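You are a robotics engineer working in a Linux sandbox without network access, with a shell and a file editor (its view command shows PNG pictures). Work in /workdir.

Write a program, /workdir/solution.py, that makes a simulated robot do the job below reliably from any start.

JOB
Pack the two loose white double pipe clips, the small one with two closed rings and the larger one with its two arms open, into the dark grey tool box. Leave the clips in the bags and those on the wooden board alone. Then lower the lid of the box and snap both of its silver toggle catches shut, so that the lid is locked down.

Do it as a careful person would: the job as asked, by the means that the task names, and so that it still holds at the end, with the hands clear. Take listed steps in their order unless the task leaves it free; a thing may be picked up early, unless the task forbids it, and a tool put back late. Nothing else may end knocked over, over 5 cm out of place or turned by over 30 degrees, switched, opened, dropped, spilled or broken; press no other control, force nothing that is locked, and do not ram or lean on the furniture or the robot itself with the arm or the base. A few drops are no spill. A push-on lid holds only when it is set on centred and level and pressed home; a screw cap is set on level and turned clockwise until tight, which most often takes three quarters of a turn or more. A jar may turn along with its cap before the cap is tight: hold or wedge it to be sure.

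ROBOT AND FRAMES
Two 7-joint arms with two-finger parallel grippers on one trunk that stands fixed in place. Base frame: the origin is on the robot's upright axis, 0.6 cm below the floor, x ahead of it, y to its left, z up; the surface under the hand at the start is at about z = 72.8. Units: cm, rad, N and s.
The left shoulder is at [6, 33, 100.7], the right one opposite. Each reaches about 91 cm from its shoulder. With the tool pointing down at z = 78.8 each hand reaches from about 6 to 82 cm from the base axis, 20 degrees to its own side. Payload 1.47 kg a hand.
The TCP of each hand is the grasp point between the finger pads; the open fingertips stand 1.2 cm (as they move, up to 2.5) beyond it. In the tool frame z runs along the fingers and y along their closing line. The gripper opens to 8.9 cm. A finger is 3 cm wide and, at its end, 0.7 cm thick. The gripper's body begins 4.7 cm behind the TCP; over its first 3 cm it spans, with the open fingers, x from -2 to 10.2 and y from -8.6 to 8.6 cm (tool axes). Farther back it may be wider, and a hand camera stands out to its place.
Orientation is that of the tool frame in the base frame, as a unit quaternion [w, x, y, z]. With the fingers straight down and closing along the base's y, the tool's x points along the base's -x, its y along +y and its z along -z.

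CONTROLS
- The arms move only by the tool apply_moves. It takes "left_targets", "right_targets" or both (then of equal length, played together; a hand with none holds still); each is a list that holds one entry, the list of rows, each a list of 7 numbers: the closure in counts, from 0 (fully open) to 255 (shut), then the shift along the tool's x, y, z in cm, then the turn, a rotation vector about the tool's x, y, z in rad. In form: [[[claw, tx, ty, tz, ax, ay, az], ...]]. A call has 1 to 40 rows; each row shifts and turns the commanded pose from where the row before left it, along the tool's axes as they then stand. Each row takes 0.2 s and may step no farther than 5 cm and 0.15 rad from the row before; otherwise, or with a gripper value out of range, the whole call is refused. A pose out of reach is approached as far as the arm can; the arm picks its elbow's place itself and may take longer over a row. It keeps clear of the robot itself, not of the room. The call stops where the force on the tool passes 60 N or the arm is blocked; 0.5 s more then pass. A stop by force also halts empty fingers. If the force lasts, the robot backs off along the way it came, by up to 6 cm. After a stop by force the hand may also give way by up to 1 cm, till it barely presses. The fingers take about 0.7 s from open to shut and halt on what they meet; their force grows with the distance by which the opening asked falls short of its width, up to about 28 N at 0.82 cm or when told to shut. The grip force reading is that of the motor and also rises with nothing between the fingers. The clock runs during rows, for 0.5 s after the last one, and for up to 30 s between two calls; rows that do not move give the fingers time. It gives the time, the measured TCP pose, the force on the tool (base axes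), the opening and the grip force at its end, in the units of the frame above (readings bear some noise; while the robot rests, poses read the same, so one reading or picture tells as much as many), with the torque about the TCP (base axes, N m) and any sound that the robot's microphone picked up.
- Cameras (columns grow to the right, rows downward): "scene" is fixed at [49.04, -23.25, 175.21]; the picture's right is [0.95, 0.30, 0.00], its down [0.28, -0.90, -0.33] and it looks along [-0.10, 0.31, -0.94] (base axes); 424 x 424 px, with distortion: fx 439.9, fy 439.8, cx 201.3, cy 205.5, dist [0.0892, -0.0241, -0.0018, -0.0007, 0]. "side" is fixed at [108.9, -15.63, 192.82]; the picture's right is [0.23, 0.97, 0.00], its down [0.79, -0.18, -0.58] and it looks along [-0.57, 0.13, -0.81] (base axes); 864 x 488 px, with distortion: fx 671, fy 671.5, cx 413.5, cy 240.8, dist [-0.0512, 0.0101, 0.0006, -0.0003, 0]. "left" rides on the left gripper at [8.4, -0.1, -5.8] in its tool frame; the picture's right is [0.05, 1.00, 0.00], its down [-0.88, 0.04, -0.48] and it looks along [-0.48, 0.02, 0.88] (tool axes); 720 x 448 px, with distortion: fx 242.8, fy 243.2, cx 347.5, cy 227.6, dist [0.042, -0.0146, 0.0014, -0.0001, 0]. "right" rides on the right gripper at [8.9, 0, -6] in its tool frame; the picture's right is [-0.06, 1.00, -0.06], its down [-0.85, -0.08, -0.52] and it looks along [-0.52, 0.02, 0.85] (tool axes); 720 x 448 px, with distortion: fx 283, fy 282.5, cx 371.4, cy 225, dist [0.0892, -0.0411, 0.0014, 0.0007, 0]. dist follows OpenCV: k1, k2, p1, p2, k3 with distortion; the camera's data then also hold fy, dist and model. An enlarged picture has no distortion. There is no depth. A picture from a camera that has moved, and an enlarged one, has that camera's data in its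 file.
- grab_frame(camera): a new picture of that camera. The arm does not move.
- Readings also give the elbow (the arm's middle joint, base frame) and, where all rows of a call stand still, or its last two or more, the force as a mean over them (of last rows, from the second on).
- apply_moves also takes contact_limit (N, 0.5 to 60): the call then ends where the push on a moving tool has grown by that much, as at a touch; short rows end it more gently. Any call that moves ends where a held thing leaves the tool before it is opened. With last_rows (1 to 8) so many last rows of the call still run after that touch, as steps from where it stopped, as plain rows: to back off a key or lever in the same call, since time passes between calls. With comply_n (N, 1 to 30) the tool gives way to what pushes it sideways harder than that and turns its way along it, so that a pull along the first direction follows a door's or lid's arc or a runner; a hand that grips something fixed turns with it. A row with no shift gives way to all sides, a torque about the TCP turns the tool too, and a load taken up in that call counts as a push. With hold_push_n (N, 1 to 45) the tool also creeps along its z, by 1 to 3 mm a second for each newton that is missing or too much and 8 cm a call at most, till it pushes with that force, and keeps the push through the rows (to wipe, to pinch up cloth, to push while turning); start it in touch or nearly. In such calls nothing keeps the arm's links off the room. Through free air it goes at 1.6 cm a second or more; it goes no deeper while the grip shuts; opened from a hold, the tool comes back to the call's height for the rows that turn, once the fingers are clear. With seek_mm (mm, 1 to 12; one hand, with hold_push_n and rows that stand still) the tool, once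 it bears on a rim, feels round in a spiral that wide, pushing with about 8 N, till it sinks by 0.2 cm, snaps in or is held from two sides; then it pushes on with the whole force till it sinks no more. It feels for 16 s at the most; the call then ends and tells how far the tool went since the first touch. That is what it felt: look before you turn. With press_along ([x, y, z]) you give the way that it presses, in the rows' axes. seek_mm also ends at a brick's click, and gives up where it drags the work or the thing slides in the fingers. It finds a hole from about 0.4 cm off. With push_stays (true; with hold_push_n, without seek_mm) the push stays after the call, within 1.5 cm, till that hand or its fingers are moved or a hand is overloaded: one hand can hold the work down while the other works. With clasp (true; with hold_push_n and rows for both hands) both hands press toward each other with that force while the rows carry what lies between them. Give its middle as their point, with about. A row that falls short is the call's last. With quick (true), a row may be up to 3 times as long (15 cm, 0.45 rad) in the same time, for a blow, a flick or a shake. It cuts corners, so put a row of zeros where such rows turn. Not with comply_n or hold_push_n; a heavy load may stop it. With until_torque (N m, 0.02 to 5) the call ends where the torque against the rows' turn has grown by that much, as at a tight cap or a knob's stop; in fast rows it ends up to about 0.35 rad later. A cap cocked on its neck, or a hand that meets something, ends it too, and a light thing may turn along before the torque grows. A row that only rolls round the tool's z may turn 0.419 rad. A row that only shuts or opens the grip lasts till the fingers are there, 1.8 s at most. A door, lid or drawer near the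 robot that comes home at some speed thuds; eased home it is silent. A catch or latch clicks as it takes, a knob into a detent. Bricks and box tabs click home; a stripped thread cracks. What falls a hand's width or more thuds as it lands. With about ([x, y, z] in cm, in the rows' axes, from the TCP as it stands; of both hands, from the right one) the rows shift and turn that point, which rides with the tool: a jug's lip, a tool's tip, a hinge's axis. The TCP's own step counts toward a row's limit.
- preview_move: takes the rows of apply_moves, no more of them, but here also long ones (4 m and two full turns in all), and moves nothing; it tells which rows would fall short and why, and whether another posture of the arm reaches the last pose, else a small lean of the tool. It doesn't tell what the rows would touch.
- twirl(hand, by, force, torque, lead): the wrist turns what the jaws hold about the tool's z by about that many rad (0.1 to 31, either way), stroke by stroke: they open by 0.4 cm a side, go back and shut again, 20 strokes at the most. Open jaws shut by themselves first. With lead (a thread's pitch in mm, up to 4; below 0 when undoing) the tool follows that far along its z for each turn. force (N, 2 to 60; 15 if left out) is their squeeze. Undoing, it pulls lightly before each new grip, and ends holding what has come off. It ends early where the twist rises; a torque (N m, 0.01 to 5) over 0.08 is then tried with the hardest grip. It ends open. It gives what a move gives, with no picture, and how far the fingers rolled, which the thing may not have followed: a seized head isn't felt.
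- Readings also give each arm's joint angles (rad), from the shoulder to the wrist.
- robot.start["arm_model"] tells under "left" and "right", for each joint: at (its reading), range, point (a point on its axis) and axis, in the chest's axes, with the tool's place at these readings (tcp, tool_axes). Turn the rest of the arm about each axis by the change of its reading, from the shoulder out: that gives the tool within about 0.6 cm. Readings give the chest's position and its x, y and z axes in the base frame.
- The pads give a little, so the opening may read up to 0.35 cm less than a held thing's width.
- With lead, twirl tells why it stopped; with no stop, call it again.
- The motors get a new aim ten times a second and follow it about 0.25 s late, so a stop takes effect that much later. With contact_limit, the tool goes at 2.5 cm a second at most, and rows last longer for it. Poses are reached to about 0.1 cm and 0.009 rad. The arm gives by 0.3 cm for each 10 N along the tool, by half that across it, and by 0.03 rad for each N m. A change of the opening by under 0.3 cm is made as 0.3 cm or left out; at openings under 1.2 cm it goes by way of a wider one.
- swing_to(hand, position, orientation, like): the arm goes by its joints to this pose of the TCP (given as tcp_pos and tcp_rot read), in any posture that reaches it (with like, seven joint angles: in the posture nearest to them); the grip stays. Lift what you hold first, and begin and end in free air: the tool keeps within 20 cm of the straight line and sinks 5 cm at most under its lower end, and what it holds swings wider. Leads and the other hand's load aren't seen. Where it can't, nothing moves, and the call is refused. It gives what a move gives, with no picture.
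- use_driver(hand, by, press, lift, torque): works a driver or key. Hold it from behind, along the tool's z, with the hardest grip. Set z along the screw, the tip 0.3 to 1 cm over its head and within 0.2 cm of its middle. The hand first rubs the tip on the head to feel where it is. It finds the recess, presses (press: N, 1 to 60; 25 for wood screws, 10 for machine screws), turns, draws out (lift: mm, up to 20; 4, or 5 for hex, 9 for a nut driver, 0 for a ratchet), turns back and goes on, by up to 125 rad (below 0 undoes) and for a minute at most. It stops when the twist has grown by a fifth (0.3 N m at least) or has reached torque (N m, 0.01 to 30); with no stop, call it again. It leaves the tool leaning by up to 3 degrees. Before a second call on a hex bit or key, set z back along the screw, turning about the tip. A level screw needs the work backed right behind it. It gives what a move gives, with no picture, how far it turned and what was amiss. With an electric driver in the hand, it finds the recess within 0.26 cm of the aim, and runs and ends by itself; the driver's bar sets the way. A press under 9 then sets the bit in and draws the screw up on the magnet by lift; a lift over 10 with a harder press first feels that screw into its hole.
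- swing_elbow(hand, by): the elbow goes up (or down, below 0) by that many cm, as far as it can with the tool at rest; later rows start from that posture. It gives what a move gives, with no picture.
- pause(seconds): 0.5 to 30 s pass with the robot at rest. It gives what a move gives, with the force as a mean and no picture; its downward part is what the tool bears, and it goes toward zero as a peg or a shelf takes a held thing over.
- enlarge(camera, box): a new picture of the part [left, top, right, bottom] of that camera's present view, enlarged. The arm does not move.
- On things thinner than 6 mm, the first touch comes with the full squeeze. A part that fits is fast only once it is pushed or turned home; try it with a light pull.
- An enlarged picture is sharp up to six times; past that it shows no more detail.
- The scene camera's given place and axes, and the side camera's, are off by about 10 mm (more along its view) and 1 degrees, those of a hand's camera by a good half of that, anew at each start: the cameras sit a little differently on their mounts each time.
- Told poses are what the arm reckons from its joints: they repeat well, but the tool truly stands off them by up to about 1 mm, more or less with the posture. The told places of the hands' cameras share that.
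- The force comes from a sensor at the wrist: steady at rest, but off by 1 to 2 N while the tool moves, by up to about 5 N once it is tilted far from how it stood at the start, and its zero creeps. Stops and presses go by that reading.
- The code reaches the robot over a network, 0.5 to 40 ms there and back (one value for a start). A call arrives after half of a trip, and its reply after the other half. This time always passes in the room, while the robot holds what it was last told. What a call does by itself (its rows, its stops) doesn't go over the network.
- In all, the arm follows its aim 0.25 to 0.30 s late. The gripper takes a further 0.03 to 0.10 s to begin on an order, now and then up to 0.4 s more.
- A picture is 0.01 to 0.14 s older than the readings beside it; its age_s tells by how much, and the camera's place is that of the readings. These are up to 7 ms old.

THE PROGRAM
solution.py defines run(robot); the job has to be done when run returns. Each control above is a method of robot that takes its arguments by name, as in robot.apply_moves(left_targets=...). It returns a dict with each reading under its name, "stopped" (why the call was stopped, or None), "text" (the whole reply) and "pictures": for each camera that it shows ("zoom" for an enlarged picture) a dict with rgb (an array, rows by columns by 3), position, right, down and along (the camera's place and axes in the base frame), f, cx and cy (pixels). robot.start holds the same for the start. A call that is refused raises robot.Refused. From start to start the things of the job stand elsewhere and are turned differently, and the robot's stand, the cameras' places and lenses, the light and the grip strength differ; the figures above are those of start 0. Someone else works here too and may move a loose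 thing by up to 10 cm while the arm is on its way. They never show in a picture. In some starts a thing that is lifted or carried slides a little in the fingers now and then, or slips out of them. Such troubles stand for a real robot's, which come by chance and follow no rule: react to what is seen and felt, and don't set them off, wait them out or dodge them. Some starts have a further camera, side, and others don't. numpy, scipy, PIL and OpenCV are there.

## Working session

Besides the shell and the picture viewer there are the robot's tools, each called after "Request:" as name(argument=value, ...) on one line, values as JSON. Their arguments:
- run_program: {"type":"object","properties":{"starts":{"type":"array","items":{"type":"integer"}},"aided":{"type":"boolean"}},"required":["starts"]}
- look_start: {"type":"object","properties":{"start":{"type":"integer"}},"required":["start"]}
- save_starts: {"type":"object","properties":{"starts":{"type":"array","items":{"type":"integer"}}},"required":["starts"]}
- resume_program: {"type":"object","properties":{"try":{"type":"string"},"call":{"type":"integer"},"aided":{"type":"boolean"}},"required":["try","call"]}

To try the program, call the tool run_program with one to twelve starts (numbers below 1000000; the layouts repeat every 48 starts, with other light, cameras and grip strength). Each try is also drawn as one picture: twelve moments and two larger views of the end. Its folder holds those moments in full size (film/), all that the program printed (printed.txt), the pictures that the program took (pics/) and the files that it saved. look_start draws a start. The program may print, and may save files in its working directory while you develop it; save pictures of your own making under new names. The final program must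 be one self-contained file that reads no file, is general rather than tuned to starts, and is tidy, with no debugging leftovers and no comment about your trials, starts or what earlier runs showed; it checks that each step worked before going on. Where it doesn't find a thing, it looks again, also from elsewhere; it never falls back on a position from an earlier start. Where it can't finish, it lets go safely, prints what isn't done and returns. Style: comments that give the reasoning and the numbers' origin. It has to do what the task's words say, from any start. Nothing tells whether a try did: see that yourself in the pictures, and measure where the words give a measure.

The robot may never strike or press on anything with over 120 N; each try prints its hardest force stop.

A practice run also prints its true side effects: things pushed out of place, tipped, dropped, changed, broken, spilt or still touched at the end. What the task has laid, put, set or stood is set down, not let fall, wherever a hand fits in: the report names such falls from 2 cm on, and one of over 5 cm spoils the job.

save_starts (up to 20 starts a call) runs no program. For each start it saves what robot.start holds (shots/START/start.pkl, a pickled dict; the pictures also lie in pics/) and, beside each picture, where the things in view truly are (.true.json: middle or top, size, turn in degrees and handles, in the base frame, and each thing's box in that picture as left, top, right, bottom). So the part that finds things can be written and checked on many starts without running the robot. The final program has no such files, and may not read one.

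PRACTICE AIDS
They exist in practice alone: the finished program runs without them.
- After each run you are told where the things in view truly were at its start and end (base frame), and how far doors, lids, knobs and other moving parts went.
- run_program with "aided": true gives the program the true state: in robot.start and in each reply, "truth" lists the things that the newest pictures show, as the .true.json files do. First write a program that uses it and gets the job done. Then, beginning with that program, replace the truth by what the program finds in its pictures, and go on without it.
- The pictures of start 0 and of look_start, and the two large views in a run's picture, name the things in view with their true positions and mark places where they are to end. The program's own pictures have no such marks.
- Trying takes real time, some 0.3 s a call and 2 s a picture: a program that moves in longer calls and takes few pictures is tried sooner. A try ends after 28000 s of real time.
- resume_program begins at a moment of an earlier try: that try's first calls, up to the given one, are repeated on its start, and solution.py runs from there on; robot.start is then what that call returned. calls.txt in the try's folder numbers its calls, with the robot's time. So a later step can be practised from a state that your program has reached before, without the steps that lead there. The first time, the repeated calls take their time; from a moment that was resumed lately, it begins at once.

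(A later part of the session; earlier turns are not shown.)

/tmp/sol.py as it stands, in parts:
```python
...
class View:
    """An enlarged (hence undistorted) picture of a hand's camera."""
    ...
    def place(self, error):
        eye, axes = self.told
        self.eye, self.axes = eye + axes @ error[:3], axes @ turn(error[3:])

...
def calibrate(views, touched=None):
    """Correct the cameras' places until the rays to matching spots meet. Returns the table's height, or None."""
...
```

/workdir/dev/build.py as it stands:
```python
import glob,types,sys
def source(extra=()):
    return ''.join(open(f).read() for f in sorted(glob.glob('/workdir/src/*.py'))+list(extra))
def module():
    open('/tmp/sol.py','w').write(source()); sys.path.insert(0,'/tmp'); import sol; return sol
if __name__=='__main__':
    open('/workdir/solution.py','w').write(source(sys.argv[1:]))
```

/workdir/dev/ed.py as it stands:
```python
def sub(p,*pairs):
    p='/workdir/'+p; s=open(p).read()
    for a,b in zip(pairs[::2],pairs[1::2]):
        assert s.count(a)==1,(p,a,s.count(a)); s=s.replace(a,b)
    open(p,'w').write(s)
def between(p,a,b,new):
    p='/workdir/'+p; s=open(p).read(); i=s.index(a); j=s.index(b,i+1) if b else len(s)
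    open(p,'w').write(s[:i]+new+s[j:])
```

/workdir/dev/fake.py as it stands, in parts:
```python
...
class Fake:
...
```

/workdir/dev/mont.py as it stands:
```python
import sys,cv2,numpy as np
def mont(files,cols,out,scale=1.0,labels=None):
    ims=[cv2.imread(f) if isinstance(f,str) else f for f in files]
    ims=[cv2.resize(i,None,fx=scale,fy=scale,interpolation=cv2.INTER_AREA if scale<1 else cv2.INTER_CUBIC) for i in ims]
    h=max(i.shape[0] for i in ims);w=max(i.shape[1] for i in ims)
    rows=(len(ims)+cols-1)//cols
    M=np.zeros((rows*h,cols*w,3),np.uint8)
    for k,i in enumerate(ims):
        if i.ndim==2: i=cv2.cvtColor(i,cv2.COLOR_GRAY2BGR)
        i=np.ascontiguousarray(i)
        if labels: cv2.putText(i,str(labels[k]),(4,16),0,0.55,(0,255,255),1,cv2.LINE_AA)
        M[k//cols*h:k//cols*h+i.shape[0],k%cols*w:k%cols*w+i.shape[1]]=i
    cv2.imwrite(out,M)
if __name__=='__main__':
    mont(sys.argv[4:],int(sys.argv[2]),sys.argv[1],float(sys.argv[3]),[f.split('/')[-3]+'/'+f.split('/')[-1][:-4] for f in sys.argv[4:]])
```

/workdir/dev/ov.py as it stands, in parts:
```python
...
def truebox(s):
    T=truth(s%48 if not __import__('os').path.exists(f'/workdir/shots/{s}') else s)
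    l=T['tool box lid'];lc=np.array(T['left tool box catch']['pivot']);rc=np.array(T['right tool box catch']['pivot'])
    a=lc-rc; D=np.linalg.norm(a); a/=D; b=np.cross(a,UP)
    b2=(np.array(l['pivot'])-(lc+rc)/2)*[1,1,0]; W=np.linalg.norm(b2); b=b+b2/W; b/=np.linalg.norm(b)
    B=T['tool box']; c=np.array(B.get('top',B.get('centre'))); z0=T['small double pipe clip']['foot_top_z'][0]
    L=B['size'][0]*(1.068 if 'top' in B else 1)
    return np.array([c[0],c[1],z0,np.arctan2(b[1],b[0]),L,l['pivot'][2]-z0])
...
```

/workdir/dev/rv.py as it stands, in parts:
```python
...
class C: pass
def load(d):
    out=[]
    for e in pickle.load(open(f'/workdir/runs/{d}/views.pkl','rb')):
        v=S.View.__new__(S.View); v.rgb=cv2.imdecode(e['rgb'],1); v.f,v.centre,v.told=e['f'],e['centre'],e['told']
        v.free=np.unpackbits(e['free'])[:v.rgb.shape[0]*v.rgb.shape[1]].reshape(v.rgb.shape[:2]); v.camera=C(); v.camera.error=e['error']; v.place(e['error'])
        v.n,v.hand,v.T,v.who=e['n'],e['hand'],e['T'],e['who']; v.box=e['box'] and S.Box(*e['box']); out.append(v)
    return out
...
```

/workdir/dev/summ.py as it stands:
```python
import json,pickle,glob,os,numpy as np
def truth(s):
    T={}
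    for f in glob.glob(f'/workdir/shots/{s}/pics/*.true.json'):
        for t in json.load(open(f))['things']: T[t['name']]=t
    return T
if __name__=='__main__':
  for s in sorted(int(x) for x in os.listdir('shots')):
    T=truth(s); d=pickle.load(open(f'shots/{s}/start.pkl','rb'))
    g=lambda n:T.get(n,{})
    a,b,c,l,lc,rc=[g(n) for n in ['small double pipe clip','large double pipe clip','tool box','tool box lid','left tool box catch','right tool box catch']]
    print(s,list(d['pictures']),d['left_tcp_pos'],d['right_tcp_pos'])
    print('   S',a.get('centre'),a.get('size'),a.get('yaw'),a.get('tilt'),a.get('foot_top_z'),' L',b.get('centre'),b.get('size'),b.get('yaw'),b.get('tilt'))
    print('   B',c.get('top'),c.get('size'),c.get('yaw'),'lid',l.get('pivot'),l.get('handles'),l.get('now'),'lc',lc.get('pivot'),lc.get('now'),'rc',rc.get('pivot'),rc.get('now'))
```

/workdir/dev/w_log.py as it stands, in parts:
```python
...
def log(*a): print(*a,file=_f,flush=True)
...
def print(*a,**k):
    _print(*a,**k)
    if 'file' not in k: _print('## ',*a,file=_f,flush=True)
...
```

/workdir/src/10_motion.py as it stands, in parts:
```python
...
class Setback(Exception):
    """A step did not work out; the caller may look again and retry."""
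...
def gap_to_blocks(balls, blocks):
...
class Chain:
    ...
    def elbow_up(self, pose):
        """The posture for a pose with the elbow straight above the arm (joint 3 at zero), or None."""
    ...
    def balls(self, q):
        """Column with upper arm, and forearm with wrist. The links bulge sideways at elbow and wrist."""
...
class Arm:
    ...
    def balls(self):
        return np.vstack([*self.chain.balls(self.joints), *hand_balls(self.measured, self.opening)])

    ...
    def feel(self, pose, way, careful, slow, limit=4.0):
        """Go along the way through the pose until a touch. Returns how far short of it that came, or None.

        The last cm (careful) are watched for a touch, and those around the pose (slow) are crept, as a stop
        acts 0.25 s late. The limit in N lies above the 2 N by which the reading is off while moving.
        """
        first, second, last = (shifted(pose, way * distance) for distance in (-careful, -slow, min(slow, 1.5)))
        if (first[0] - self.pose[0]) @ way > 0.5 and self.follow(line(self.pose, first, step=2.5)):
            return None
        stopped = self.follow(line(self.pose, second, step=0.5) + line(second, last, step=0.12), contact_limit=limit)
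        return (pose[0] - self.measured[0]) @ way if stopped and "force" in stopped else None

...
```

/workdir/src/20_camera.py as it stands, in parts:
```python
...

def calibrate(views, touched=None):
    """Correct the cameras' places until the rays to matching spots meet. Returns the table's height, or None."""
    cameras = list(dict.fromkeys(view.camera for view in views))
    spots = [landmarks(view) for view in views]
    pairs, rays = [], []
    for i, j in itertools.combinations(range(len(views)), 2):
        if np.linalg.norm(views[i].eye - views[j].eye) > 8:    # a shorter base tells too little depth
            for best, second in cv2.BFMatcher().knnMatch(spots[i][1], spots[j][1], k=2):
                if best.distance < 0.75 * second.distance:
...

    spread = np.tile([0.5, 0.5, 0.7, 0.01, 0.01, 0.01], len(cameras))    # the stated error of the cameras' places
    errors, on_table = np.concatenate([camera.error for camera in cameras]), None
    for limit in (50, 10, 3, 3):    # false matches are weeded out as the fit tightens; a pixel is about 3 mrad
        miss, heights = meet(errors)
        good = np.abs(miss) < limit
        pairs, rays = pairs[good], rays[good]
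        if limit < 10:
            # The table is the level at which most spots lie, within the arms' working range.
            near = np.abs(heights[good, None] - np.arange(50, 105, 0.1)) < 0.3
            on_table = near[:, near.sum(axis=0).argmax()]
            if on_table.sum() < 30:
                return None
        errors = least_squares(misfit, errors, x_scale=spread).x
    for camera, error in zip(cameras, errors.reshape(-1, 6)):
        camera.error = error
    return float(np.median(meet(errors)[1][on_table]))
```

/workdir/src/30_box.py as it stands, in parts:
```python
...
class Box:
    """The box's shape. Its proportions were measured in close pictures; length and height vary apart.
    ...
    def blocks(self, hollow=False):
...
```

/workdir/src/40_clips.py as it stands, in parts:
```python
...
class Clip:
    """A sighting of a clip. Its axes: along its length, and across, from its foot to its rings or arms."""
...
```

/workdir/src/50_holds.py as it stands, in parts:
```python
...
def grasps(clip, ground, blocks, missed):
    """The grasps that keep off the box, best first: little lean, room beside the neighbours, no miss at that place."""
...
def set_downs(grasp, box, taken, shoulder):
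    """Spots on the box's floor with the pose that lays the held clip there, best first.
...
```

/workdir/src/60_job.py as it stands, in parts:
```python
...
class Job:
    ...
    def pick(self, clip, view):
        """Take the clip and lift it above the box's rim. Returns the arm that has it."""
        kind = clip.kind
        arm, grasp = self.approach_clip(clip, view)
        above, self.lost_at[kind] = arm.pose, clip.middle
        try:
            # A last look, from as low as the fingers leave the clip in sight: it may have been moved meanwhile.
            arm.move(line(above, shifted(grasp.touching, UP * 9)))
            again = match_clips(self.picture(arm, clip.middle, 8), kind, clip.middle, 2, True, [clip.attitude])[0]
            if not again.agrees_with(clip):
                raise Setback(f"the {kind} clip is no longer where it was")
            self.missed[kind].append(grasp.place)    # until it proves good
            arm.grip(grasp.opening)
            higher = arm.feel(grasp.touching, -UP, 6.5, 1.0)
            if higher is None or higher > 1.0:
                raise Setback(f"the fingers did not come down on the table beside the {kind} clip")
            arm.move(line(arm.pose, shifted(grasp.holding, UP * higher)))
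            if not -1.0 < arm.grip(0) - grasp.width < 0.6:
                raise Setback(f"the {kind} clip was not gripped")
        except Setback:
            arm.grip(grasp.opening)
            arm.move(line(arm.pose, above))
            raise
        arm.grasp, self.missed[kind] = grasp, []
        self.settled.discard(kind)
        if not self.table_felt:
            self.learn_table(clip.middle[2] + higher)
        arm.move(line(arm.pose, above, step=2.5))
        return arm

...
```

Request:
run_program(starts=[36,42,39], aided=true)

```text
start 36: the program ran to its end; ended at 189 s after 141 calls; force stops 0; side effects: none; picture: runs/035_start36/film.png
truly, at the start (base frame, cm): small double pipe clip middle [53.1, -30.7, 73.0], turned 1.0 degrees; tool box top [61.0, 14.1, 72.6], turned -84.0 degrees; large double pipe clip middle [57.8, -18.6, 73.0], turned 176.0 degrees; tool box lid middle [77.3, 15.8, 92.5], turned to 105.0 degrees (shut 0.0, open 105.0); left tool box catch middle [47.4, 23.4, 80.9], turned to 80.0 degrees (shut 0.0, open 80.0); right tool box catch middle [49.6, 2.2, 80.9], turned to 80.0 degrees (shut 0.0, open 80.0)
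truly, at the end (base frame, cm): small double pipe clip middle [53.1, -30.7, 73.0], turned 1.0 degrees; tool box top [61.0, 14.1, 72.6], turned -84.0 degrees; large double pipe clip middle [57.8, -18.6, 73.0], turned 176.0 degrees; tool box lid middle [77.3, 15.8, 92.5], turned to 105.0 degrees (shut 0.0, open 105.0); left tool box catch middle [47.4, 23.4, 80.9], turned to 80.0 degrees (shut 0.0, open 80.0); right tool box catch middle [49.6, 2.2, 80.9], turned to 80.0 degrees (shut 0.0, open 80.0)
truly, parts that move: tool box lid turns from 0 (shut) to 105 (open) degrees: 105 at the start, 105 to 105 on the way, 105 at the end; left tool box catch turns from 0 (shut) to 80 (open) degrees: 80 at the start, 80 to 80 on the way, 80 at the end; right tool box catch turns from 0 (shut) to 80 (open) degrees: 80 at the start, 80 to 80 on the way, 80 at the end; small loose clip left lid turns from 0 (shut) to 150 (open) degrees: -0 at the start, -0 to -0 on the way, -0 at the end; small loose clip right lid turns from 0 (shut) to 150 (open) degrees: -0 at the start, -0 to -0 on the way, -0 at the end; large loose clip right lid turns from 0 (shut) to 150 (open) degrees: 70 at the start, 70 to 70 on the way, 70 at the end; large clip jaw turns from -5 (shut) to 20 (open) degrees: -5 at the start, -5 to -5 on the way, -5 at the end; large clip jaw turns from -5 (shut) to 20 (open) degrees: -5 at the start, -5 to -5 on the way, -5 at the end
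Setback: the fingers did not come down on the table beside the small clip.
Setback: the fingers did not come down on the table beside the small clip.
Setback: the fingers did not come down on the table beside the small clip.
Setback: the fingers did not come down on the table beside the small clip.
Setback: the fingers did not come down on the table beside the small clip.
Setback: the fingers did not come down on the table beside the small clip.
Setback: the fingers did not come down on the table beside the small clip.
Not done: pack the small clip; pack the large clip; lower the lid; snap the first catch shut; snap the second catch shut; take the hands away.

start 42: the program ran to its end; ended at 247 s after 142 calls; force stops 0; side effects: none; picture: runs/035_start42/film.png
truly, at the start (base frame, cm): small double pipe clip middle [50.3, -20.0, 81.4], turned -150.0 degrees; tool box top [53.8, 17.9, 81.1], turned -88.0 degrees; large double pipe clip middle [49.7, -10.7, 81.5], turned -102.0 degrees; tool box lid middle [72.8, 18.7, 103.9], turned to 105.0 degrees (shut 0.0, open 105.0); left tool box catch middle [38.6, 29.8, 90.3], turned to 80.0 degrees (shut 0.0, open 80.0); right tool box catch middle [39.7, 4.7, 90.3], turned to 80.0 degrees (shut 0.0, open 80.0)
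truly, at the end (base frame, cm): small double pipe clip middle [51.3, 6.6, 81.8], turned -57.0 degrees; tool box top [53.9, 17.9, 81.1], turned -87.0 degrees; large double pipe clip middle [53.9, 18.4, 81.9], turned -117.0 degrees; tool box lid middle [53.4, 17.9, 97.1], turned to -0.0 degrees (shut 0.0, open 105.0); left tool box catch middle [40.8, 29.8, 93.1], turned to 0.0 degrees (shut 0.0, open 80.0); right tool box catch middle [42.0, 4.8, 93.1], turned to 0.0 degrees (shut 0.0, open 80.0)
truly, parts that move: tool box lid turns from 0 (shut) to 105 (open) degrees: 105 at the start, -0 to 105 on the way, -0 at the end; left tool box catch turns from 0 (shut) to 80 (open) degrees: 80 at the start, 0 to 80 on the way, 0 at the end; right tool box catch turns from 0 (shut) to 80 (open) degrees: 80 at the start, -0 to 80 on the way, 0 at the end; large clip jaw turns from -5 (shut) to 20 (open) degrees: -5 at the start, -5 to -5 on the way, -5 at the end; small clip jaw turns from -5 (shut) to 20 (open) degrees: -5 at the start, -5 to -5 on the way, -5 at the end; small loose clip right lid turns from 0 (shut) to 150 (open) degrees: -0 at the start, -0 to -0 on the way, -0 at the end; small loose clip left lid turns from 0 (shut) to 150 (open) degrees: -0 at the start, -0 to -0 on the way, -0 at the end; small clip jaw turns from -5 (shut) to 20 (open) degrees: -5 at the start, -5 to -5 on the way, -5 at the end
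Both clips are in the box, the lid is down and both catches have clicked shut.

start 39: the program ran to its end; ended at 234 s after 53 calls; force stops 0; side effects: none; picture: runs/035_start39/film.png
truly, at the start (base frame, cm): small double pipe clip middle [40.5, -44.5, 82.3], turned 24.0 degrees; tool box top [49.4, 0.5, 82.0], turned 111.0 degrees; large double pipe clip middle [54.3, -32.7, 82.4], turned 38.0 degrees; tool box lid middle [32.6, -6.0, 104.1], turned to 105.0 degrees (shut 0.0, open 105.0); left tool box catch middle [66.5, -5.5, 91.3], turned to 80.0 degrees (shut 0.0, open 80.0); right tool box catch middle [58.1, 16.3, 91.3], turned to 80.0 degrees (shut 0.0, open 80.0)
truly, at the end (base frame, cm): small double pipe clip middle [40.5, -44.5, 82.3], turned 24.0 degrees; tool box top [49.4, 0.5, 82.0], turned 111.0 degrees; large double pipe clip middle [54.3, -32.7, 82.4], turned 38.0 degrees; tool box lid middle [32.6, -6.0, 104.1], turned to 105.0 degrees (shut 0.0, open 105.0); left tool box catch middle [66.5, -5.5, 91.3], turned to 80.0 degrees (shut 0.0, open 80.0); right tool box catch middle [58.1, 16.3, 91.3], turned to 80.0 degrees (shut 0.0, open 80.0)
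truly, parts that move: tool box lid turns from 0 (shut) to 105 (open) degrees: 105 at the start, 105 to 105 on the way, 105 at the end; left tool box catch turns from 0 (shut) to 80 (open) degrees: 80 at the start, 80 to 80 on the way, 80 at the end; right tool box catch turns from 0 (shut) to 80 (open) degrees: 80 at the start, 80 to 80 on the way, 80 at the end; small loose clip right lid turns from 0 (shut) to 150 (open) degrees: -0 at the start, -0 to -0 on the way, -0 at the end; small loose clip left lid turns from 0 (shut) to 150 (open) degrees: -0 at the start, -0 to -0 on the way, -0 at the end; small clip jaw turns from -5 (shut) to 20 (open) degrees: -5 at the start, -5 to -5 on the way, -5 at the end; large loose clip left lid turns from 0 (shut) to 150 (open) degrees: 97 at the start, 97 to 97 on the way, 97 at the end; large push-fit coupler collet slides from 0 (shut) to 1 (open) mm: -0 at the start, -0 to -0 on the way, -0 at the end
Setback: the small clip is out of reach.
Setback: the small clip is out of reach.
Setback: the small clip is out of reach.
Setback: the small clip is out of reach.
Setback: the small clip is out of reach.
Setback: the small clip is out of reach.
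Setback: the small clip is out of reach.
Not done: pack the small clip; pack the large clip; lower the lid; snap the first catch shut; snap the second catch shut; take the hands away.
```

```bash
cd /workdir && grep -E "feel|calibrate|find_open|match_clips" runs/035_start36/log.txt | head -16 | cut -c1-220; echo; grep -E "feel|calibrate|find_open|match_clips" runs/035_start42/log.txt | head -12 | cut -c1-220; echo; for d in runs/0[23]*; do [ -f $d/log.txt ] && echo -n "$(basename $d | sed 's/_start/:/') $(grep -m1 '> feel' $d/log.txt | awk '{print $3}');  "; done
```

```text
   > calibrate 73.73617222792336 (2.4s)
   > find_open_box [ 61.05  14.16   5.95  38.1    9.51 105.29] z73.74 sup 0.80 (4.2s)
   > match_clips small flat [ 53.03 -30.4   73.74] yaw 0 len 5.8 score 0.88 (0.7s)
   > match_clips small flat [ 53.68 -30.32  73.74] yaw 0 len 5.8 score 0.86 (0.2s)
26 t36 pack/pick/feel R 2 [ 51.36 -30.4   82.61] F [-0.1  0.   0.2] op 4.29    
27 t42 pack/pick/feel R 29 [ 51.33 -30.41  75.04] F [ 0.3 -0.1  0. ] op 4.29    
   > feel None (0.0s)
   > match_clips small flat [ 53.13 -30.43  73.74] yaw 0 len 5.8 score 0.88 (0.7s)
   > match_clips small flat [ 53.97 -30.35  73.74] yaw 0 len 5.8 score 0.84 (0.2s)
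45 t59 pack/pick/feel R 1 [ 54.88 -30.41  82.61] F [-0.3 -0.1 -0.2] op 4.25    
46 t65 pack/pick/feel R 29 [ 54.86 -30.49  75.08] F [-0.1  0.2 -0.2] op 4.25    
   > feel None (0.0s)
   > match_clips small flat [ 53.11 -30.44  73.74] yaw 0 len 5.8 score 0.89 (0.7s)
   > match_clips small flat [ 53.16 -29.76  73.74] yaw 0 len 5.8 score 0.83 (0.2s)
63 t83 pack/pick/feel R 2 [ 53.17 -31.29  81.84] F [-0.3  0.1  0.1] op 7.7    
64 t89 pack/pick/feel R 28 [ 53.   -31.3   74.27] F [-0.2  0.2 -0.1] op 7.7    

   > calibrate 80.97685657399043 (2.1s)
   > find_open_box [ 53.78  18.08   2.38  45.05  12.24 104.31] z80.98 sup 0.85 (4.4s)
   > match_clips small flat [ 50.42 -20.38  80.98] yaw -150 len 6.7 score 0.93 (0.7s)
   > match_clips small flat [ 50.54 -20.4   80.98] yaw -150 len 6.7 score 0.88 (0.2s)
25 t33 pack/pick/feel R 1 [ 48.7  -21.38  89.84] F [ 0.5 -0.4  0.6] op 4.68    
26 t39 pack/pick/feel R 29 [ 48.73 -21.38  82.99] F [ 0.2 -0.3  0.7] op 4.68 STOP:the force on the tool changed by   
   > feel -0.29 (0.0s)
   > calibrate 80.67222091436741 (2.8s)
34 t50 pack/lay_down/feel R 4 [52.57  4.91 90.39] F [ 0.6 -0.1  0.4] op 2.92    S=51.1,6.5,88.4,-57.0,0
35 t56 pack/lay_down/feel R 37 [52.61  4.9  83.81] F [ 0.1 -0.4  1.3] op 2.92 STOP:the force on the tool changed by   S=51.2,6.5,81.8,-57.0,0
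   > feel -0.0 (0.0s)
   > match_clips small flat [51.57  6.81 81.11] yaw -55 len 6.7 score 0.86 (0.5s)

020:4802 ;  020:4805 ;  020:4810 ;  020:4828 ;  021:4801 0.65;  021:4802 0.44;  021:4810 0.25;  021:4828 0.41;  021:4831 0.71;  021:4833 -0.16;  022:4833 ;  023:4833 ;  024:4833 ;  025:4801 0.45;  025:4808 0.01;  025:4810 -0.1;  025:4828 0.13;  025:4831 0.6;  025:4833 -0.34;  027:10590 -0.03;  027:11552 -0.17;  027:12514 -0.35;  027:13475 -0.16;  027:1923 -0.38;  027:2884 -0.65;  027:3846 -0.32;  027:5768 0.06;  027:6741 0.3;  027:7705 0.32;  027:8669 -0.04;  027:960 -0.12;  029:13475 -0.11;  029:14407 -0.08;  029:14419 -0.29;  029:14423 -0.46;  029:14427 0.37;  029:14434 0.48;  029:2884 -0.23;  032:14423 -0.27;  032:14427 0.45;  032:20020 -0.18;  032:20023 0.2;  032:20035 -0.29;  032:20039 -0.16;  035:36 None;  035:39 ;  035:42 -0.29;  
```

```bash
cd /workdir && ls runs/033_start42/pics | head -30; cat runs/033_start42/pics/$(ls runs/033_start42/pics | grep json | sed -n 6p); head -27 runs/033_start42/calls.txt | tr '\n' ';'; echo; head -27 runs/035_start42/calls.txt | tr '\n' ';'; cat dev/rv.py
```

```text
000_left.json
000_left.png
000_right.json
000_right.png
000_scene.json
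000_scene.png
000_side.json
000_side.png
001_zoom.json
001_zoom.png
002_zoom.json
002_zoom.png
006_zoom.json
006_zoom.png
009_zoom.json
009_zoom.png
013_zoom.json
013_zoom.png
016_zoom.json
016_zoom.png
023_zoom.json
023_zoom.png
027_zoom.json
027_zoom.png
043_zoom.json
043_zoom.png
046_zoom.json
046_zoom.png
051_zoom.json
051_zoom.png
{"position": [30.22, -2.47, 133.22], "right": [-0.039, 0.9946, -0.0963], "down": [0.837, 0.0852, 0.5405], "along": [0.5458, -0.0596, -0.8359], "f": 208.2, "cx": 358.1, "cy": 226.8, "age_s": 0.039}1 0.1 s enlarge;2 0.1 s enlarge;3 0.1 s preview_move;4 6.1 s apply_moves;5 6.1 s enlarge;6 6.2 s preview_move;7 10.9 s apply_moves;8 10.9 s enlarge;9 10.9 s preview_move;10 14.1 s apply_moves;11 14.1 s enlarge;12 14.1 s preview_move;13 16.9 s apply_moves;14 16.9 s enlarge;15 24.6 s preview_move;16 26.9 s apply_moves;17 27.0 s preview_move;18 30.3 s apply_moves;19 30.3 s enlarge;20 31.3 s preview_move;21 32.6 s apply_moves;22 33.7 s apply_moves;23 33.7 s enlarge;24 35.1 s apply_moves;25 36.1 s apply_moves;26 42.4 s apply_moves;27 43.1 s apply_moves;
1 0.1 s enlarge;2 0.1 s enlarge;3 0.2 s preview_move;4 6.1 s apply_moves;5 6.1 s enlarge;6 6.2 s preview_move;7 10.9 s apply_moves;8 10.9 s enlarge;9 11.0 s preview_move;10 13.4 s apply_moves;11 13.4 s enlarge;12 13.4 s preview_move;13 15.5 s apply_moves;14 15.5 s enlarge;15 23.0 s preview_move;16 25.5 s apply_moves;17 25.5 s preview_move;18 27.8 s apply_moves;19 27.8 s enlarge;20 28.8 s preview_move;21 30.2 s apply_moves;22 31.1 s apply_moves;23 31.1 s enlarge;24 32.5 s apply_moves;25 33.3 s apply_moves;26 38.7 s apply_moves;27 39.4 s apply_moves;"""Views saved by the wrapper."""
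import sys,pickle,glob,cv2,numpy as np; sys.path.insert(0,'/workdir/dev')
import build; S=build.module(); from ov import truebox; from mont import mont
np.set_printoptions(precision=2,suppress=True,linewidth=200)
class C: pass
def load(d):
    out=[]
    for e in pickle.load(open(f'/workdir/runs/{d}/views.pkl','rb')):
        v=S.View.__new__(S.View); v.rgb=cv2.imdecode(e['rgb'],1); v.f,v.centre,v.told=e['f'],e['centre'],e['told']
        v.free=np.unpackbits(e['free'])[:v.rgb.shape[0]*v.rgb.shape[1]].reshape(v.rgb.shape[:2]); v.camera=C(); v.camera.error=e['error']; v.place(e['error'])
        v.n,v.hand,v.T,v.who=e['n'],e['hand'],e['T'],e['who']; v.box=e['box'] and S.Box(*e['box']); out.append(v)
    return out
def true_box(v,s):
    tb=truebox(s); (x,y),yaw,_=v.T['B']
    return S.Box([x,y,tb[3] if abs((np.degrees(tb[3])-90-yaw+180)%360-180)<.8 else np.radians(yaw+90),tb[4],tb[5],np.radians(v.T['lid'])],tb[2])
def draw(v,b,crop=True,gamma=.7,k=2):
    im=cv2.resize((255*(v.rgb[...,::-1]/255)**gamma).astype('u1'),None,fx=k,fy=k,interpolation=cv2.INTER_CUBIC)
    n=S.edge_marks(b,v,.6)[0]; P=(v.project(b.edges())+.5)*k-.5
    for p in P[n]: cv2.line(im,tuple((p[0]*.7+p[1]*.3).round().astype(int).tolist()),tuple((p[0]*.3+p[1]*.7).round().astype(int).tolist()),(0,255,0),1)
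    lo=np.maximum(P.reshape(-1,2).min(0)-40,0).astype(int); hi=(P.reshape(-1,2).max(0)+40).astype(int)
    return im[lo[1]:hi[1],lo[0]:hi[0]] if crop else im
```

```bash
cd /workdir && cat > /tmp/c42.py <<'EOF'
import sys,json,glob; sys.path.insert(0,'/workdir/dev')
from rv import *
V=load('035_start42')
fs=sorted(glob.glob('/workdir/runs/033_start42/pics/*_zoom.json'))[:8]
cams={h:C() for h in ('left','right')}
for c in cams.values(): c.error=np.zeros(6)
W=[]
for f,v in zip(fs,V):
    p=json.load(open(f)); p['rgb']=cv2.imread(f[:-4]+'png')[...,::-1]
    w=S.View(p,cams[v.hand]); 
    if w.free.shape==v.free.shape: w.free=v.free
    W.append(w); print(f[-14:],v.hand,w.told[0],v.told[0],w.f,v.f)
print(S.calibrate(W[:6]),[c.error for c in cams.values()])
print([v.camera.error for v in V[6:7]],[v.camera.error for v in V[8:10]])
cv2.imwrite('/tmp/a.png',np.vstack([np.hstack([cv2.resize(w.rgb,(540,336)) for w in W[i:i+3]]) for i in (0,3)])[...,::-1])
EOF
python3 /tmp/c42.py
```

```text
/001_zoom.json left [ 16.4  19.8 139.3] [ 16.4  19.8 139.3] 211.3 211.3
/002_zoom.json right [ 30.22  -2.47 133.22] [ 30.21  -2.47 133.23] 208.2 208.2
/006_zoom.json left [ 45.07  38.06 135.5 ] [ 45.    38.02 135.5 ] 211.3 211.3
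/009_zoom.json right [ 47.94  -2.86 135.48] [ 47.95  -2.9  135.56] 208.2 208.2
/013_zoom.json right [ 45.22 -37.97 135.51] [ 45.07 -38.1  135.44] 208.2 208.2
/016_zoom.json left [ 51.96  12.11 135.59] [ 52.06  11.97 135.51] 211.3 211.3
/023_zoom.json right [ 50.35 -19.94 110.37] [ 50.3  -20.25 109.04] 571.6 568.2
/027_zoom.json right [ 56.35 -16.94  99.27] [ 56.31 -16.89  98.09] 506.7 509.4
82.20171074326394 [array([ 0.32, -0.36, -0.23,  0.  , -0.  ,  0.  ]), array([ 0.23, -0.23,  0.07, -0.  ,  0.01, -0.  ])]
[array([ 0.23, -0.17,  0.03, -0.  ,  0.01, -0.  ])] [array([ 0.31, -0.41, -0.06,  0.  , -0.  ,  0.  ]), array([ 0.24, -0.33,  0.3 , -0.  ,  0.01,  0.  ])]
```

View /tmp/a.png

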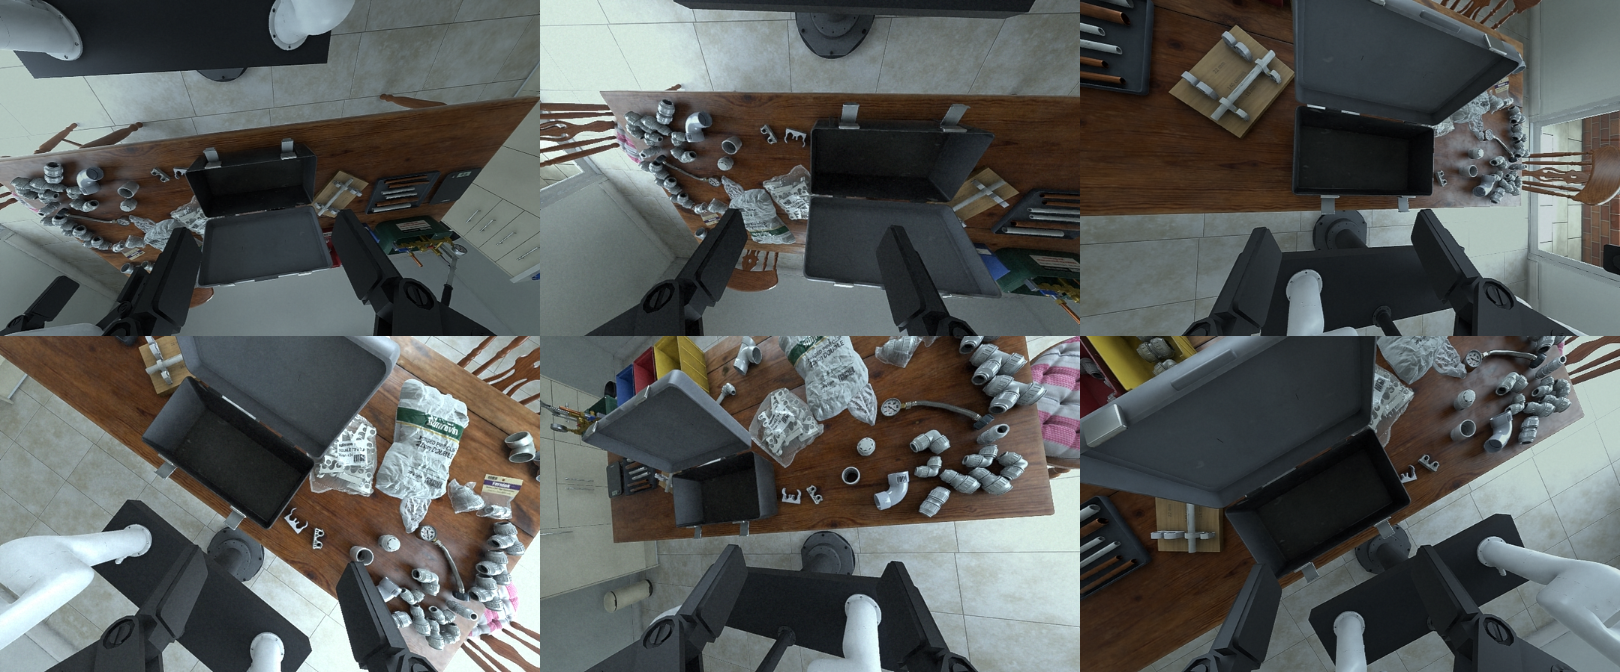

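```bash
cd /workdir && cat > dev/e_tab.py <<'EOF'
import sys,json,glob,os,re; sys.path.insert(0,'/workdir/dev'); os.environ['OMP_NUM_THREADS']='1'
from rv import *
def views(d,like=None):
    V=load(like or d); cams={h:C() for h in ('left','right')}
    for c in cams.values(): c.error=np.zeros(6)
    V=[v for v in V if 'survey' in v.who]
    if like:
        W=[]
        for f,v in zip(sorted(glob.glob(f'/workdir/runs/{d}/pics/*_zoom.json')),V):
            p=json.load(open(f)); p['rgb']=cv2.imread(f[:-4]+'png')[...,::-1]
            w=S.View(p,cams[v.hand]); w.free=v.free; W.append(w)
        return W
    for v in V: v.camera=cams[v.hand]; v.place(np.zeros(6))
    return V
def run(d,like=None):
    got={}
    def tr(fr,ev,a):
        if fr.f_code.co_name!='calibrate': return None
        def t2(fr,ev,a):
            if ev=='return': got.update(fr.f_locals)
            return t2
        return t2
    V=views(d,like); sys.settrace(tr); z=S.calibrate(V); sys.settrace(None)
    return z,got,V
if __name__=='__main__':
    for a in (('033_start42','035_start42'),('035_start42',),('035_start36',),('035_start39',),('021_start4831',),('027_start2884',)):
        z,g,V=run(*a); s=int(a[0].split('start')[1]); 
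        try: t=truebox(s)[2]
        except Exception: t=float(re.findall(r'calibrate ([\d.]+)',open(f'/workdir/runs/{a[0]}/log.txt').read())[-1])
        h=g['meet'](g['errors'])[1]-t
        print(a[0],round(z-t,2),len(h),np.histogram(h,np.arange(-1.5,5.01,.3))[0])
EOF
python3 dev/e_tab.py; cat dev/ov.py | head -30
```

```text
033_start42 1.5 861 [ 0  3  4 13 33 85 53 29 32 84 85 29 43 32 20 26 11 11  8  2  6]
035_start42 0.28 900 [ 1  1  1  5 18 97 77 36 20 59 84 50 40 36 38 19 19 16 10  7 14]
035_start36 1.54 1285 [ 0  3  7 10 44 84 50 33 26 77 91 38 35 36 23 26 12 11 12 11  6]
035_start39 -0.41 956 [  2   9  45 205 121  23  16  17  33  22  17  11   6  14   5   7  10   4   4   3  12]
021_start4831 -0.63 2195 [ 12  82 384 296  72  35  34  54  69  60  42  28  18  30  10  10  11  10   6   5   8]
027_start2884 0.71 1328 [  2   0   0   3   4  14 168 347 145  60  29  47  43  18  27  21  19   7   7   8   7]
import json,cv2,numpy as np,sys
sys.path.insert(0,'/workdir/dev')
from mont import mont
from summ import truth
UP=np.array([0,0,1.])
def truebox(s):
    T=truth(s%48 if not __import__('os').path.exists(f'/workdir/shots/{s}') else s)
    l=T['tool box lid'];lc=np.array(T['left tool box catch']['pivot']);rc=np.array(T['right tool box catch']['pivot'])
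    a=lc-rc; D=np.linalg.norm(a); a/=D; b=np.cross(a,UP)
    b2=(np.array(l['pivot'])-(lc+rc)/2)*[1,1,0]; W=np.linalg.norm(b2); b=b+b2/W; b/=np.linalg.norm(b)
    B=T['tool box']; c=np.array(B.get('top',B.get('centre'))); z0=T['small double pipe clip']['foot_top_z'][0]
    L=B['size'][0]*(1.068 if 'top' in B else 1)
    return np.array([c[0],c[1],z0,np.arctan2(b[1],b[0]),L,l['pivot'][2]-z0])
def rect(f,o,e1,e2,r1,r2,S=22):
    c=json.load(open(f+'.json')); im=cv2.imread(f+'.png')
    X,Z=np.meshgrid(np.arange(r1[0],r1[1],1/S),np.arange(r2[1],r2[0],-1/S)); P=o+X[...,None]*e1+Z[...,None]*e2-c['position']
    u=c['cx']+c['f']*(P@c['right'])/(P@c['along']); v=c['cy']+c['f']*(P@c['down'])/(P@c['along'])
    o=cv2.remap(im,u.astype('f4'),v.astype('f4'),cv2.INTER_CUBIC); o=(255*(o/255)**.7).astype('u1'); g=o.copy()
    for x in range(r1[0],r1[1]):
        cv2.line(g,((x-r1[0])*S,0),((x-r1[0])*S,9999),(0,255,255) if x==0 else (255,128,0),1)
    for z in range(r2[0],r2[1]):
        cv2.line(g,(0,(r2[1]-z)*S),(9999,(r2[1]-z)*S),(0,255,255) if z==0 else (255,128,0),1)
    o=cv2.addWeighted(o,.7,g,.3,0)
    for x in range(r1[0],r1[1],2): cv2.putText(o,str(x),((x-r1[0])*S,12),0,.4,(0,0,255),1)
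    for z in range(r2[0],r2[1],2): cv2.putText(o,str(z),(0,(r2[1]-z)*S),0,.4,(0,0,255),1)
    return o
if __name__=='__main__':
    x,y,z,psi,L,H=truebox(0); print(L,H)
    b=np.array([np.cos(psi),np.sin(psi),0]);a=np.cross(UP,b);c=np.array([x,y,z]); pv=c+b*.265*L+UP*H
    th=np.radians(105); er=-b*np.cos(th)+UP*np.sin(th); en=b*np.sin(th)+UP*np.cos(th)
```

```bash
cd /workdir && python3 - <<'EOF'
import sys
sys.path.insert(0,'dev')
from ed import sub
sub('src/20_camera.py','''            # The table is the level at which most spots lie, within the arms' working range.
            near = np.abs(heights[good, None] - np.arange(50, 105, 0.1)) < 0.3
            on_table = near[:, near.sum(axis=0).argmax()]
''','''            on_table = lowest_layer(heights[good])
''','''def calibrate(views, touched=None):''','''def lowest_layer(heights):
    """Which of the spots lie on the table, going by their heights.

    The fullest level within the arms' working range may be the top of the board or of the fittings, so the table is
    the lowest well-filled one up to 5 cm under that.
    """
    levels = np.arange(50, 105, 0.1)
    near = np.abs(heights[:, None] - levels) < 0.3    # the scatter of one level's spots
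    counts = near.sum(axis=0)
    lowest = levels[(counts >= counts.max() / 3) & (levels > levels[counts.argmax()] - 5)][0]
    return near[:, np.argmax(counts * (np.abs(levels - lowest) < 0.8))]


def calibrate(views, touched=None):''')
sub('src/10_motion.py','''        The last cm (careful) are watched for a touch, and those around the pose (slow) are crept, as a stop
        acts 0.25 s late. The limit in N lies above the 2 N by which the reading is off while moving.
''','''        The last cm before it (careful) are watched for a touch. The very last (slow) and 3 cm beyond are crept, as
        a stop acts 0.25 s late. The limit in N lies above the 2 N by which the reading is off while moving.
''','(-careful, -slow, min(slow, 1.5))','(-careful, -slow, 3.0)')
sub('src/60_job.py','''            if higher is None or higher > 1.0:
                raise Setback(f"the fingers''','''            # A finger on the clip stops 1.3 cm early. While the table's height is only seen, the grip has to tell.
            if higher is None or higher > (1.0 if self.table_felt else 2.0):
                raise Setback(f"the fingers''')
EOF
python3 dev/e_tab.py; python3 dev/e_plan.py 7 34 39 40; cat dev/fake.py
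```

```text
033_start42 0.17 861 [ 0  3  4 13 33 85 53 29 32 84 85 29 43 32 20 26 11 11  8  2  6]
035_start42 0.28 900 [ 1  1  1  5 18 97 77 36 20 59 84 50 40 36 38 19 19 16 10  7 14]
035_start36 0.2 1285 [ 0  3  7 10 44 84 50 33 26 77 91 38 35 36 23 26 12 11 12 11  6]
035_start39 -0.41 956 [  2   9  45 205 121  23  16  17  33  22  17  11   6  14   5   7  10   4   4   3  12]
021_start4831 -0.63 2195 [ 12  82 384 296  72  35  34  54  69  60  42  28  18  30  10  10  11  10   6   5   8]
027_start2884 0.71 1328 [  2   0   0   3   4  14 168 347 145  60  29  47  43  18  27  21  19   7   7   8   7]
7 [50. -6.] 156 r0.0 r0.0 d10 l-clamp(-1.0,0.0,-1.0) r(0.4,0.6)h0.28,0.1,0.0 r(0.5,0.0)h0.28,0.1,0.0 T150 cpu5
34 [50.  2.] 176 r0.0 r0.2 d12 l-clamp(-1.0,0.0,-1.0) l(0.0,0.0)h0.20,0.1,0.5 r(0.4,0.7)h0.28,0.1,0.0 T147 cpu8
39 [49.  0.] -159 !!the small clip is out of reach !!the large clip is out of reach r-clamp(1.0,0.0,-1.0) l(0.6,-0.5)h0.28,0.1,0.0 l(0.4,-0.7)h0.28,0.1,0.0 T103 cpu53
40 [53.  8.] -12 r0.0 r0.0 d11 r-clamp(-1.0,0.0,-1.0) r(0.6,0.0)h0.28,0.1,0.0 r(0.6,-0.2)h0.28,0.1,0.2 T154 cpu9
"""Kinematic stand-in for the robot, to try the planner offline."""
import pickle,numpy as np,json,glob
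from scipy.spatial.transform import Rotation as Rot
class Fake:
    class Refused(Exception): pass
    def __init__(s,S,n):
        s.S=S; s.start=pickle.load(open(f'/workdir/shots/{n}/start.pkl','rb'))
        T={}
        for f in glob.glob(f'/workdir/shots/{n}/pics/*.true.json'):
            for t in json.load(open(f))['things']: T[t['name']]=t
        s.start['truth']=list(T.values())
        s.ch={h:S.Chain(s.start,h) for h in ('left','right')}; s.q={h:c.zero.copy() for h,c in s.ch.items()}
        s.cmd={h:c.forward(s.q[h])[0] for h,c in s.ch.items()}; s.op={h:8.9 for h in s.ch}; s.t=0; s.calls=0; s.width=0
    def rd(s):
        r=dict(stopped=None,text='',time=round(s.t,1)); s.calls+=1
        for h,c in s.ch.items():
            p,R=c.forward(s.q[h])[0]
            r.update({h+'_tcp_pos':p,h+'_tcp_rot':Rot.from_matrix(R).as_quat(scalar_first=True),h+'_joint angles':s.q[h],h+'_opening':s.op[h],h+'_force':[0,0,40]})
        return r
    def apply_moves(s,left_targets=None,right_targets=None,**kw):
        for h,t in (('left',left_targets),('right',right_targets)):
            if not t: continue
            assert 1<=len(t[0])<=40
            for row in t[0]:
                k=3 if kw.get('quick') else 1; assert np.linalg.norm(row[1:4])<=5*k and np.linalg.norm(row[4:])<=.15*k,row
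                p,R=s.cmd[h]; s.cmd[h]=(p+R@row[1:4],R@s.S.turn(row[4:])); q=s.ch[h].track(s.q[h],s.cmd[h]); assert q is not None
                s.q[h]=q; s.op[h]=8.9*(1-row[0]/255); s.t+=.2
        s.t+=.5
        return s.rd()
    def preview_move(s,**kw):
        assert 1<=len(list(kw.values())[0][0])<=40
        return dict(text='ok')
    def swing_elbow(s,hand,by):
        s.q[hand]=s.ch[hand].elbow_up(s.cmd[hand]); return s.rd()
    def enlarge(s,camera,box): return dict(pictures=dict(zoom=None))
```

View /workdir/runs/033_start39/film.png

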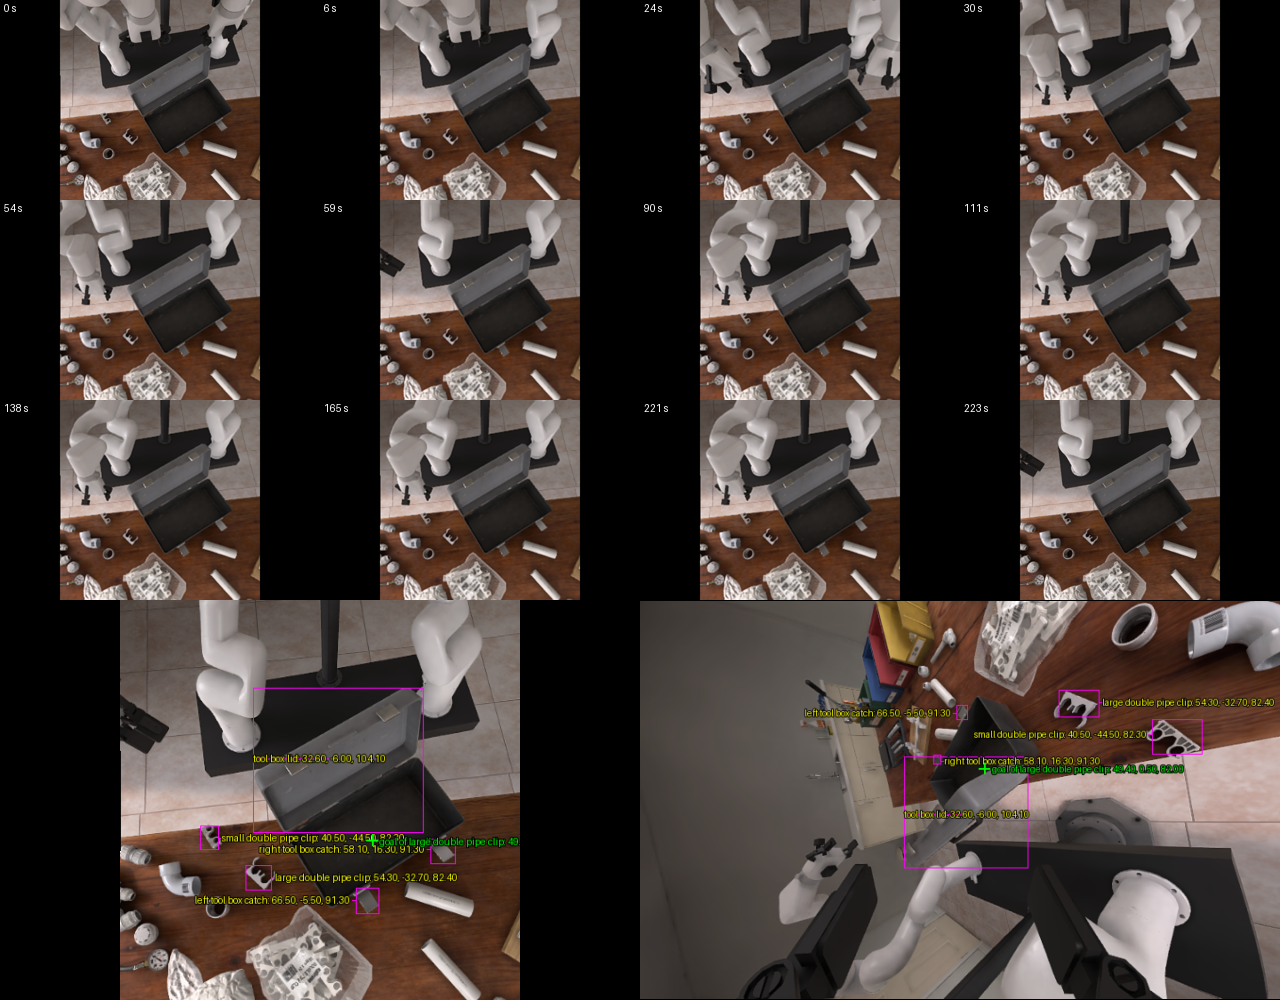

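```bash
cd /workdir && grep -n "lowest_layer" src/*.py && cat > /tmp/e39.py <<'EOF'
import sys,time,os; os.environ['OMP_NUM_THREADS']='1'; sys.path.insert(0,'/workdir/dev')
import numpy as np, build; S=build.module(); from fake import Fake; from ov import truebox; from summ import truth
np.set_printoptions(precision=2,suppress=True,linewidth=200)
s=39; r=Fake(S,s); tb=truebox(s); T=truth(s); j=S.Job(r); box=j.box=S.Box([*tb[[0,1,3,4,5]],S.LID_OPEN],tb[2]); print(tb)
t=T['small double pipe clip']; c=S.Clip('small','flat',np.r_[t['centre'][:2],tb[2]],np.radians(t['yaw']),t['size'][0],1,1)
g=S.grasps(c,lambda p:np.full(len(p),9.),box.blocks(True),[])[0]; arm=j.right
L=S.set_downs(g,box,[],arm.chain.shoulder); print(len(L))
out=[]; t0=time.time()
for i,(spot,pose) in enumerate(L):
    q=arm.chain.elbow_up(pose)
    if q is None: continue
    up,fore=arm.chain.balls(q)
    out.append((S.gap_to_blocks(np.vstack([up[3:],fore]),box.blocks(True)),i,(spot-box.foot)@box.axes,pose[1][:,2]@box.axes,q))
print(len(out),time.time()-t0, sum(o[0]>.6 for o in out), [o[1] for o in out if o[0]>.6][:10])
for o in sorted(out,key=lambda o:-o[0])[:40:4]: print(*o)
EOF
python3 /tmp/e39.py
```

```text
src/20_camera.py:77:def lowest_layer(heights):
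src/20_camera.py:130:            on_table = lowest_layer(heights[good])
[49.4   0.5  81.6  -2.78 41.65 12.4 ]
1488
1438 3.3563690185546875 0 []
-0.26347856357285604 876 [-10.22   2.41   0.42] [-0.    0.33 -0.94] [ 0.43  0.49  0.    1.66  0.02  1.33 -0.99]
-0.47360123058838255 894 [-7.66  2.41  0.42] [ 0.    0.33 -0.94] [0.54 0.51 0.   1.63 0.06 1.34 1.19]
-0.6046554081433211 902 [-7.66  2.41  0.42] [ 0.    0.33 -0.94] [ 0.47  0.53  0.    1.61  0.04  1.34 -1.48]
-0.6510092617343926 914 [-2.55  2.41  0.42] [ 0.    0.33 -0.94] [0.62 0.55 0.   1.57 0.09 1.36 1.27]
-0.7139005710143778 923 [2.55 2.41 0.42] [-0.    0.33 -0.94] [ 0.64  0.56  0.    1.55  0.09  1.36 -0.8 ]
-0.7442185642672019 1325 [-7.66  2.41  0.42] [ 0.    0.33 -0.94] [ 0.49  0.47  0.    1.68  0.04  1.33 -0.42]
-0.8072257854786171 572 [-10.22   0.     0.42] [-0.    0.17 -0.99] [ 0.43  0.49  0.    1.7   0.01  1.13 -2.04]
-0.8392434281206151 915 [-2.55  2.41  0.42] [ 0.    0.33 -0.94] [ 0.55  0.55  0.    1.57  0.06  1.35 -1.41]
-0.894572924159375 1472 [-10.22   0.     0.42] [ 0.    0.33 -0.94] [ 0.42  0.61  0.    1.48  0.02  1.39 -1.52]
-0.9332434396478666 1299 [-2.55  0.    0.42] [-0.    0.33 -0.94] [ 0.55  0.6   0.    1.48  0.06  1.39 -0.88]
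```

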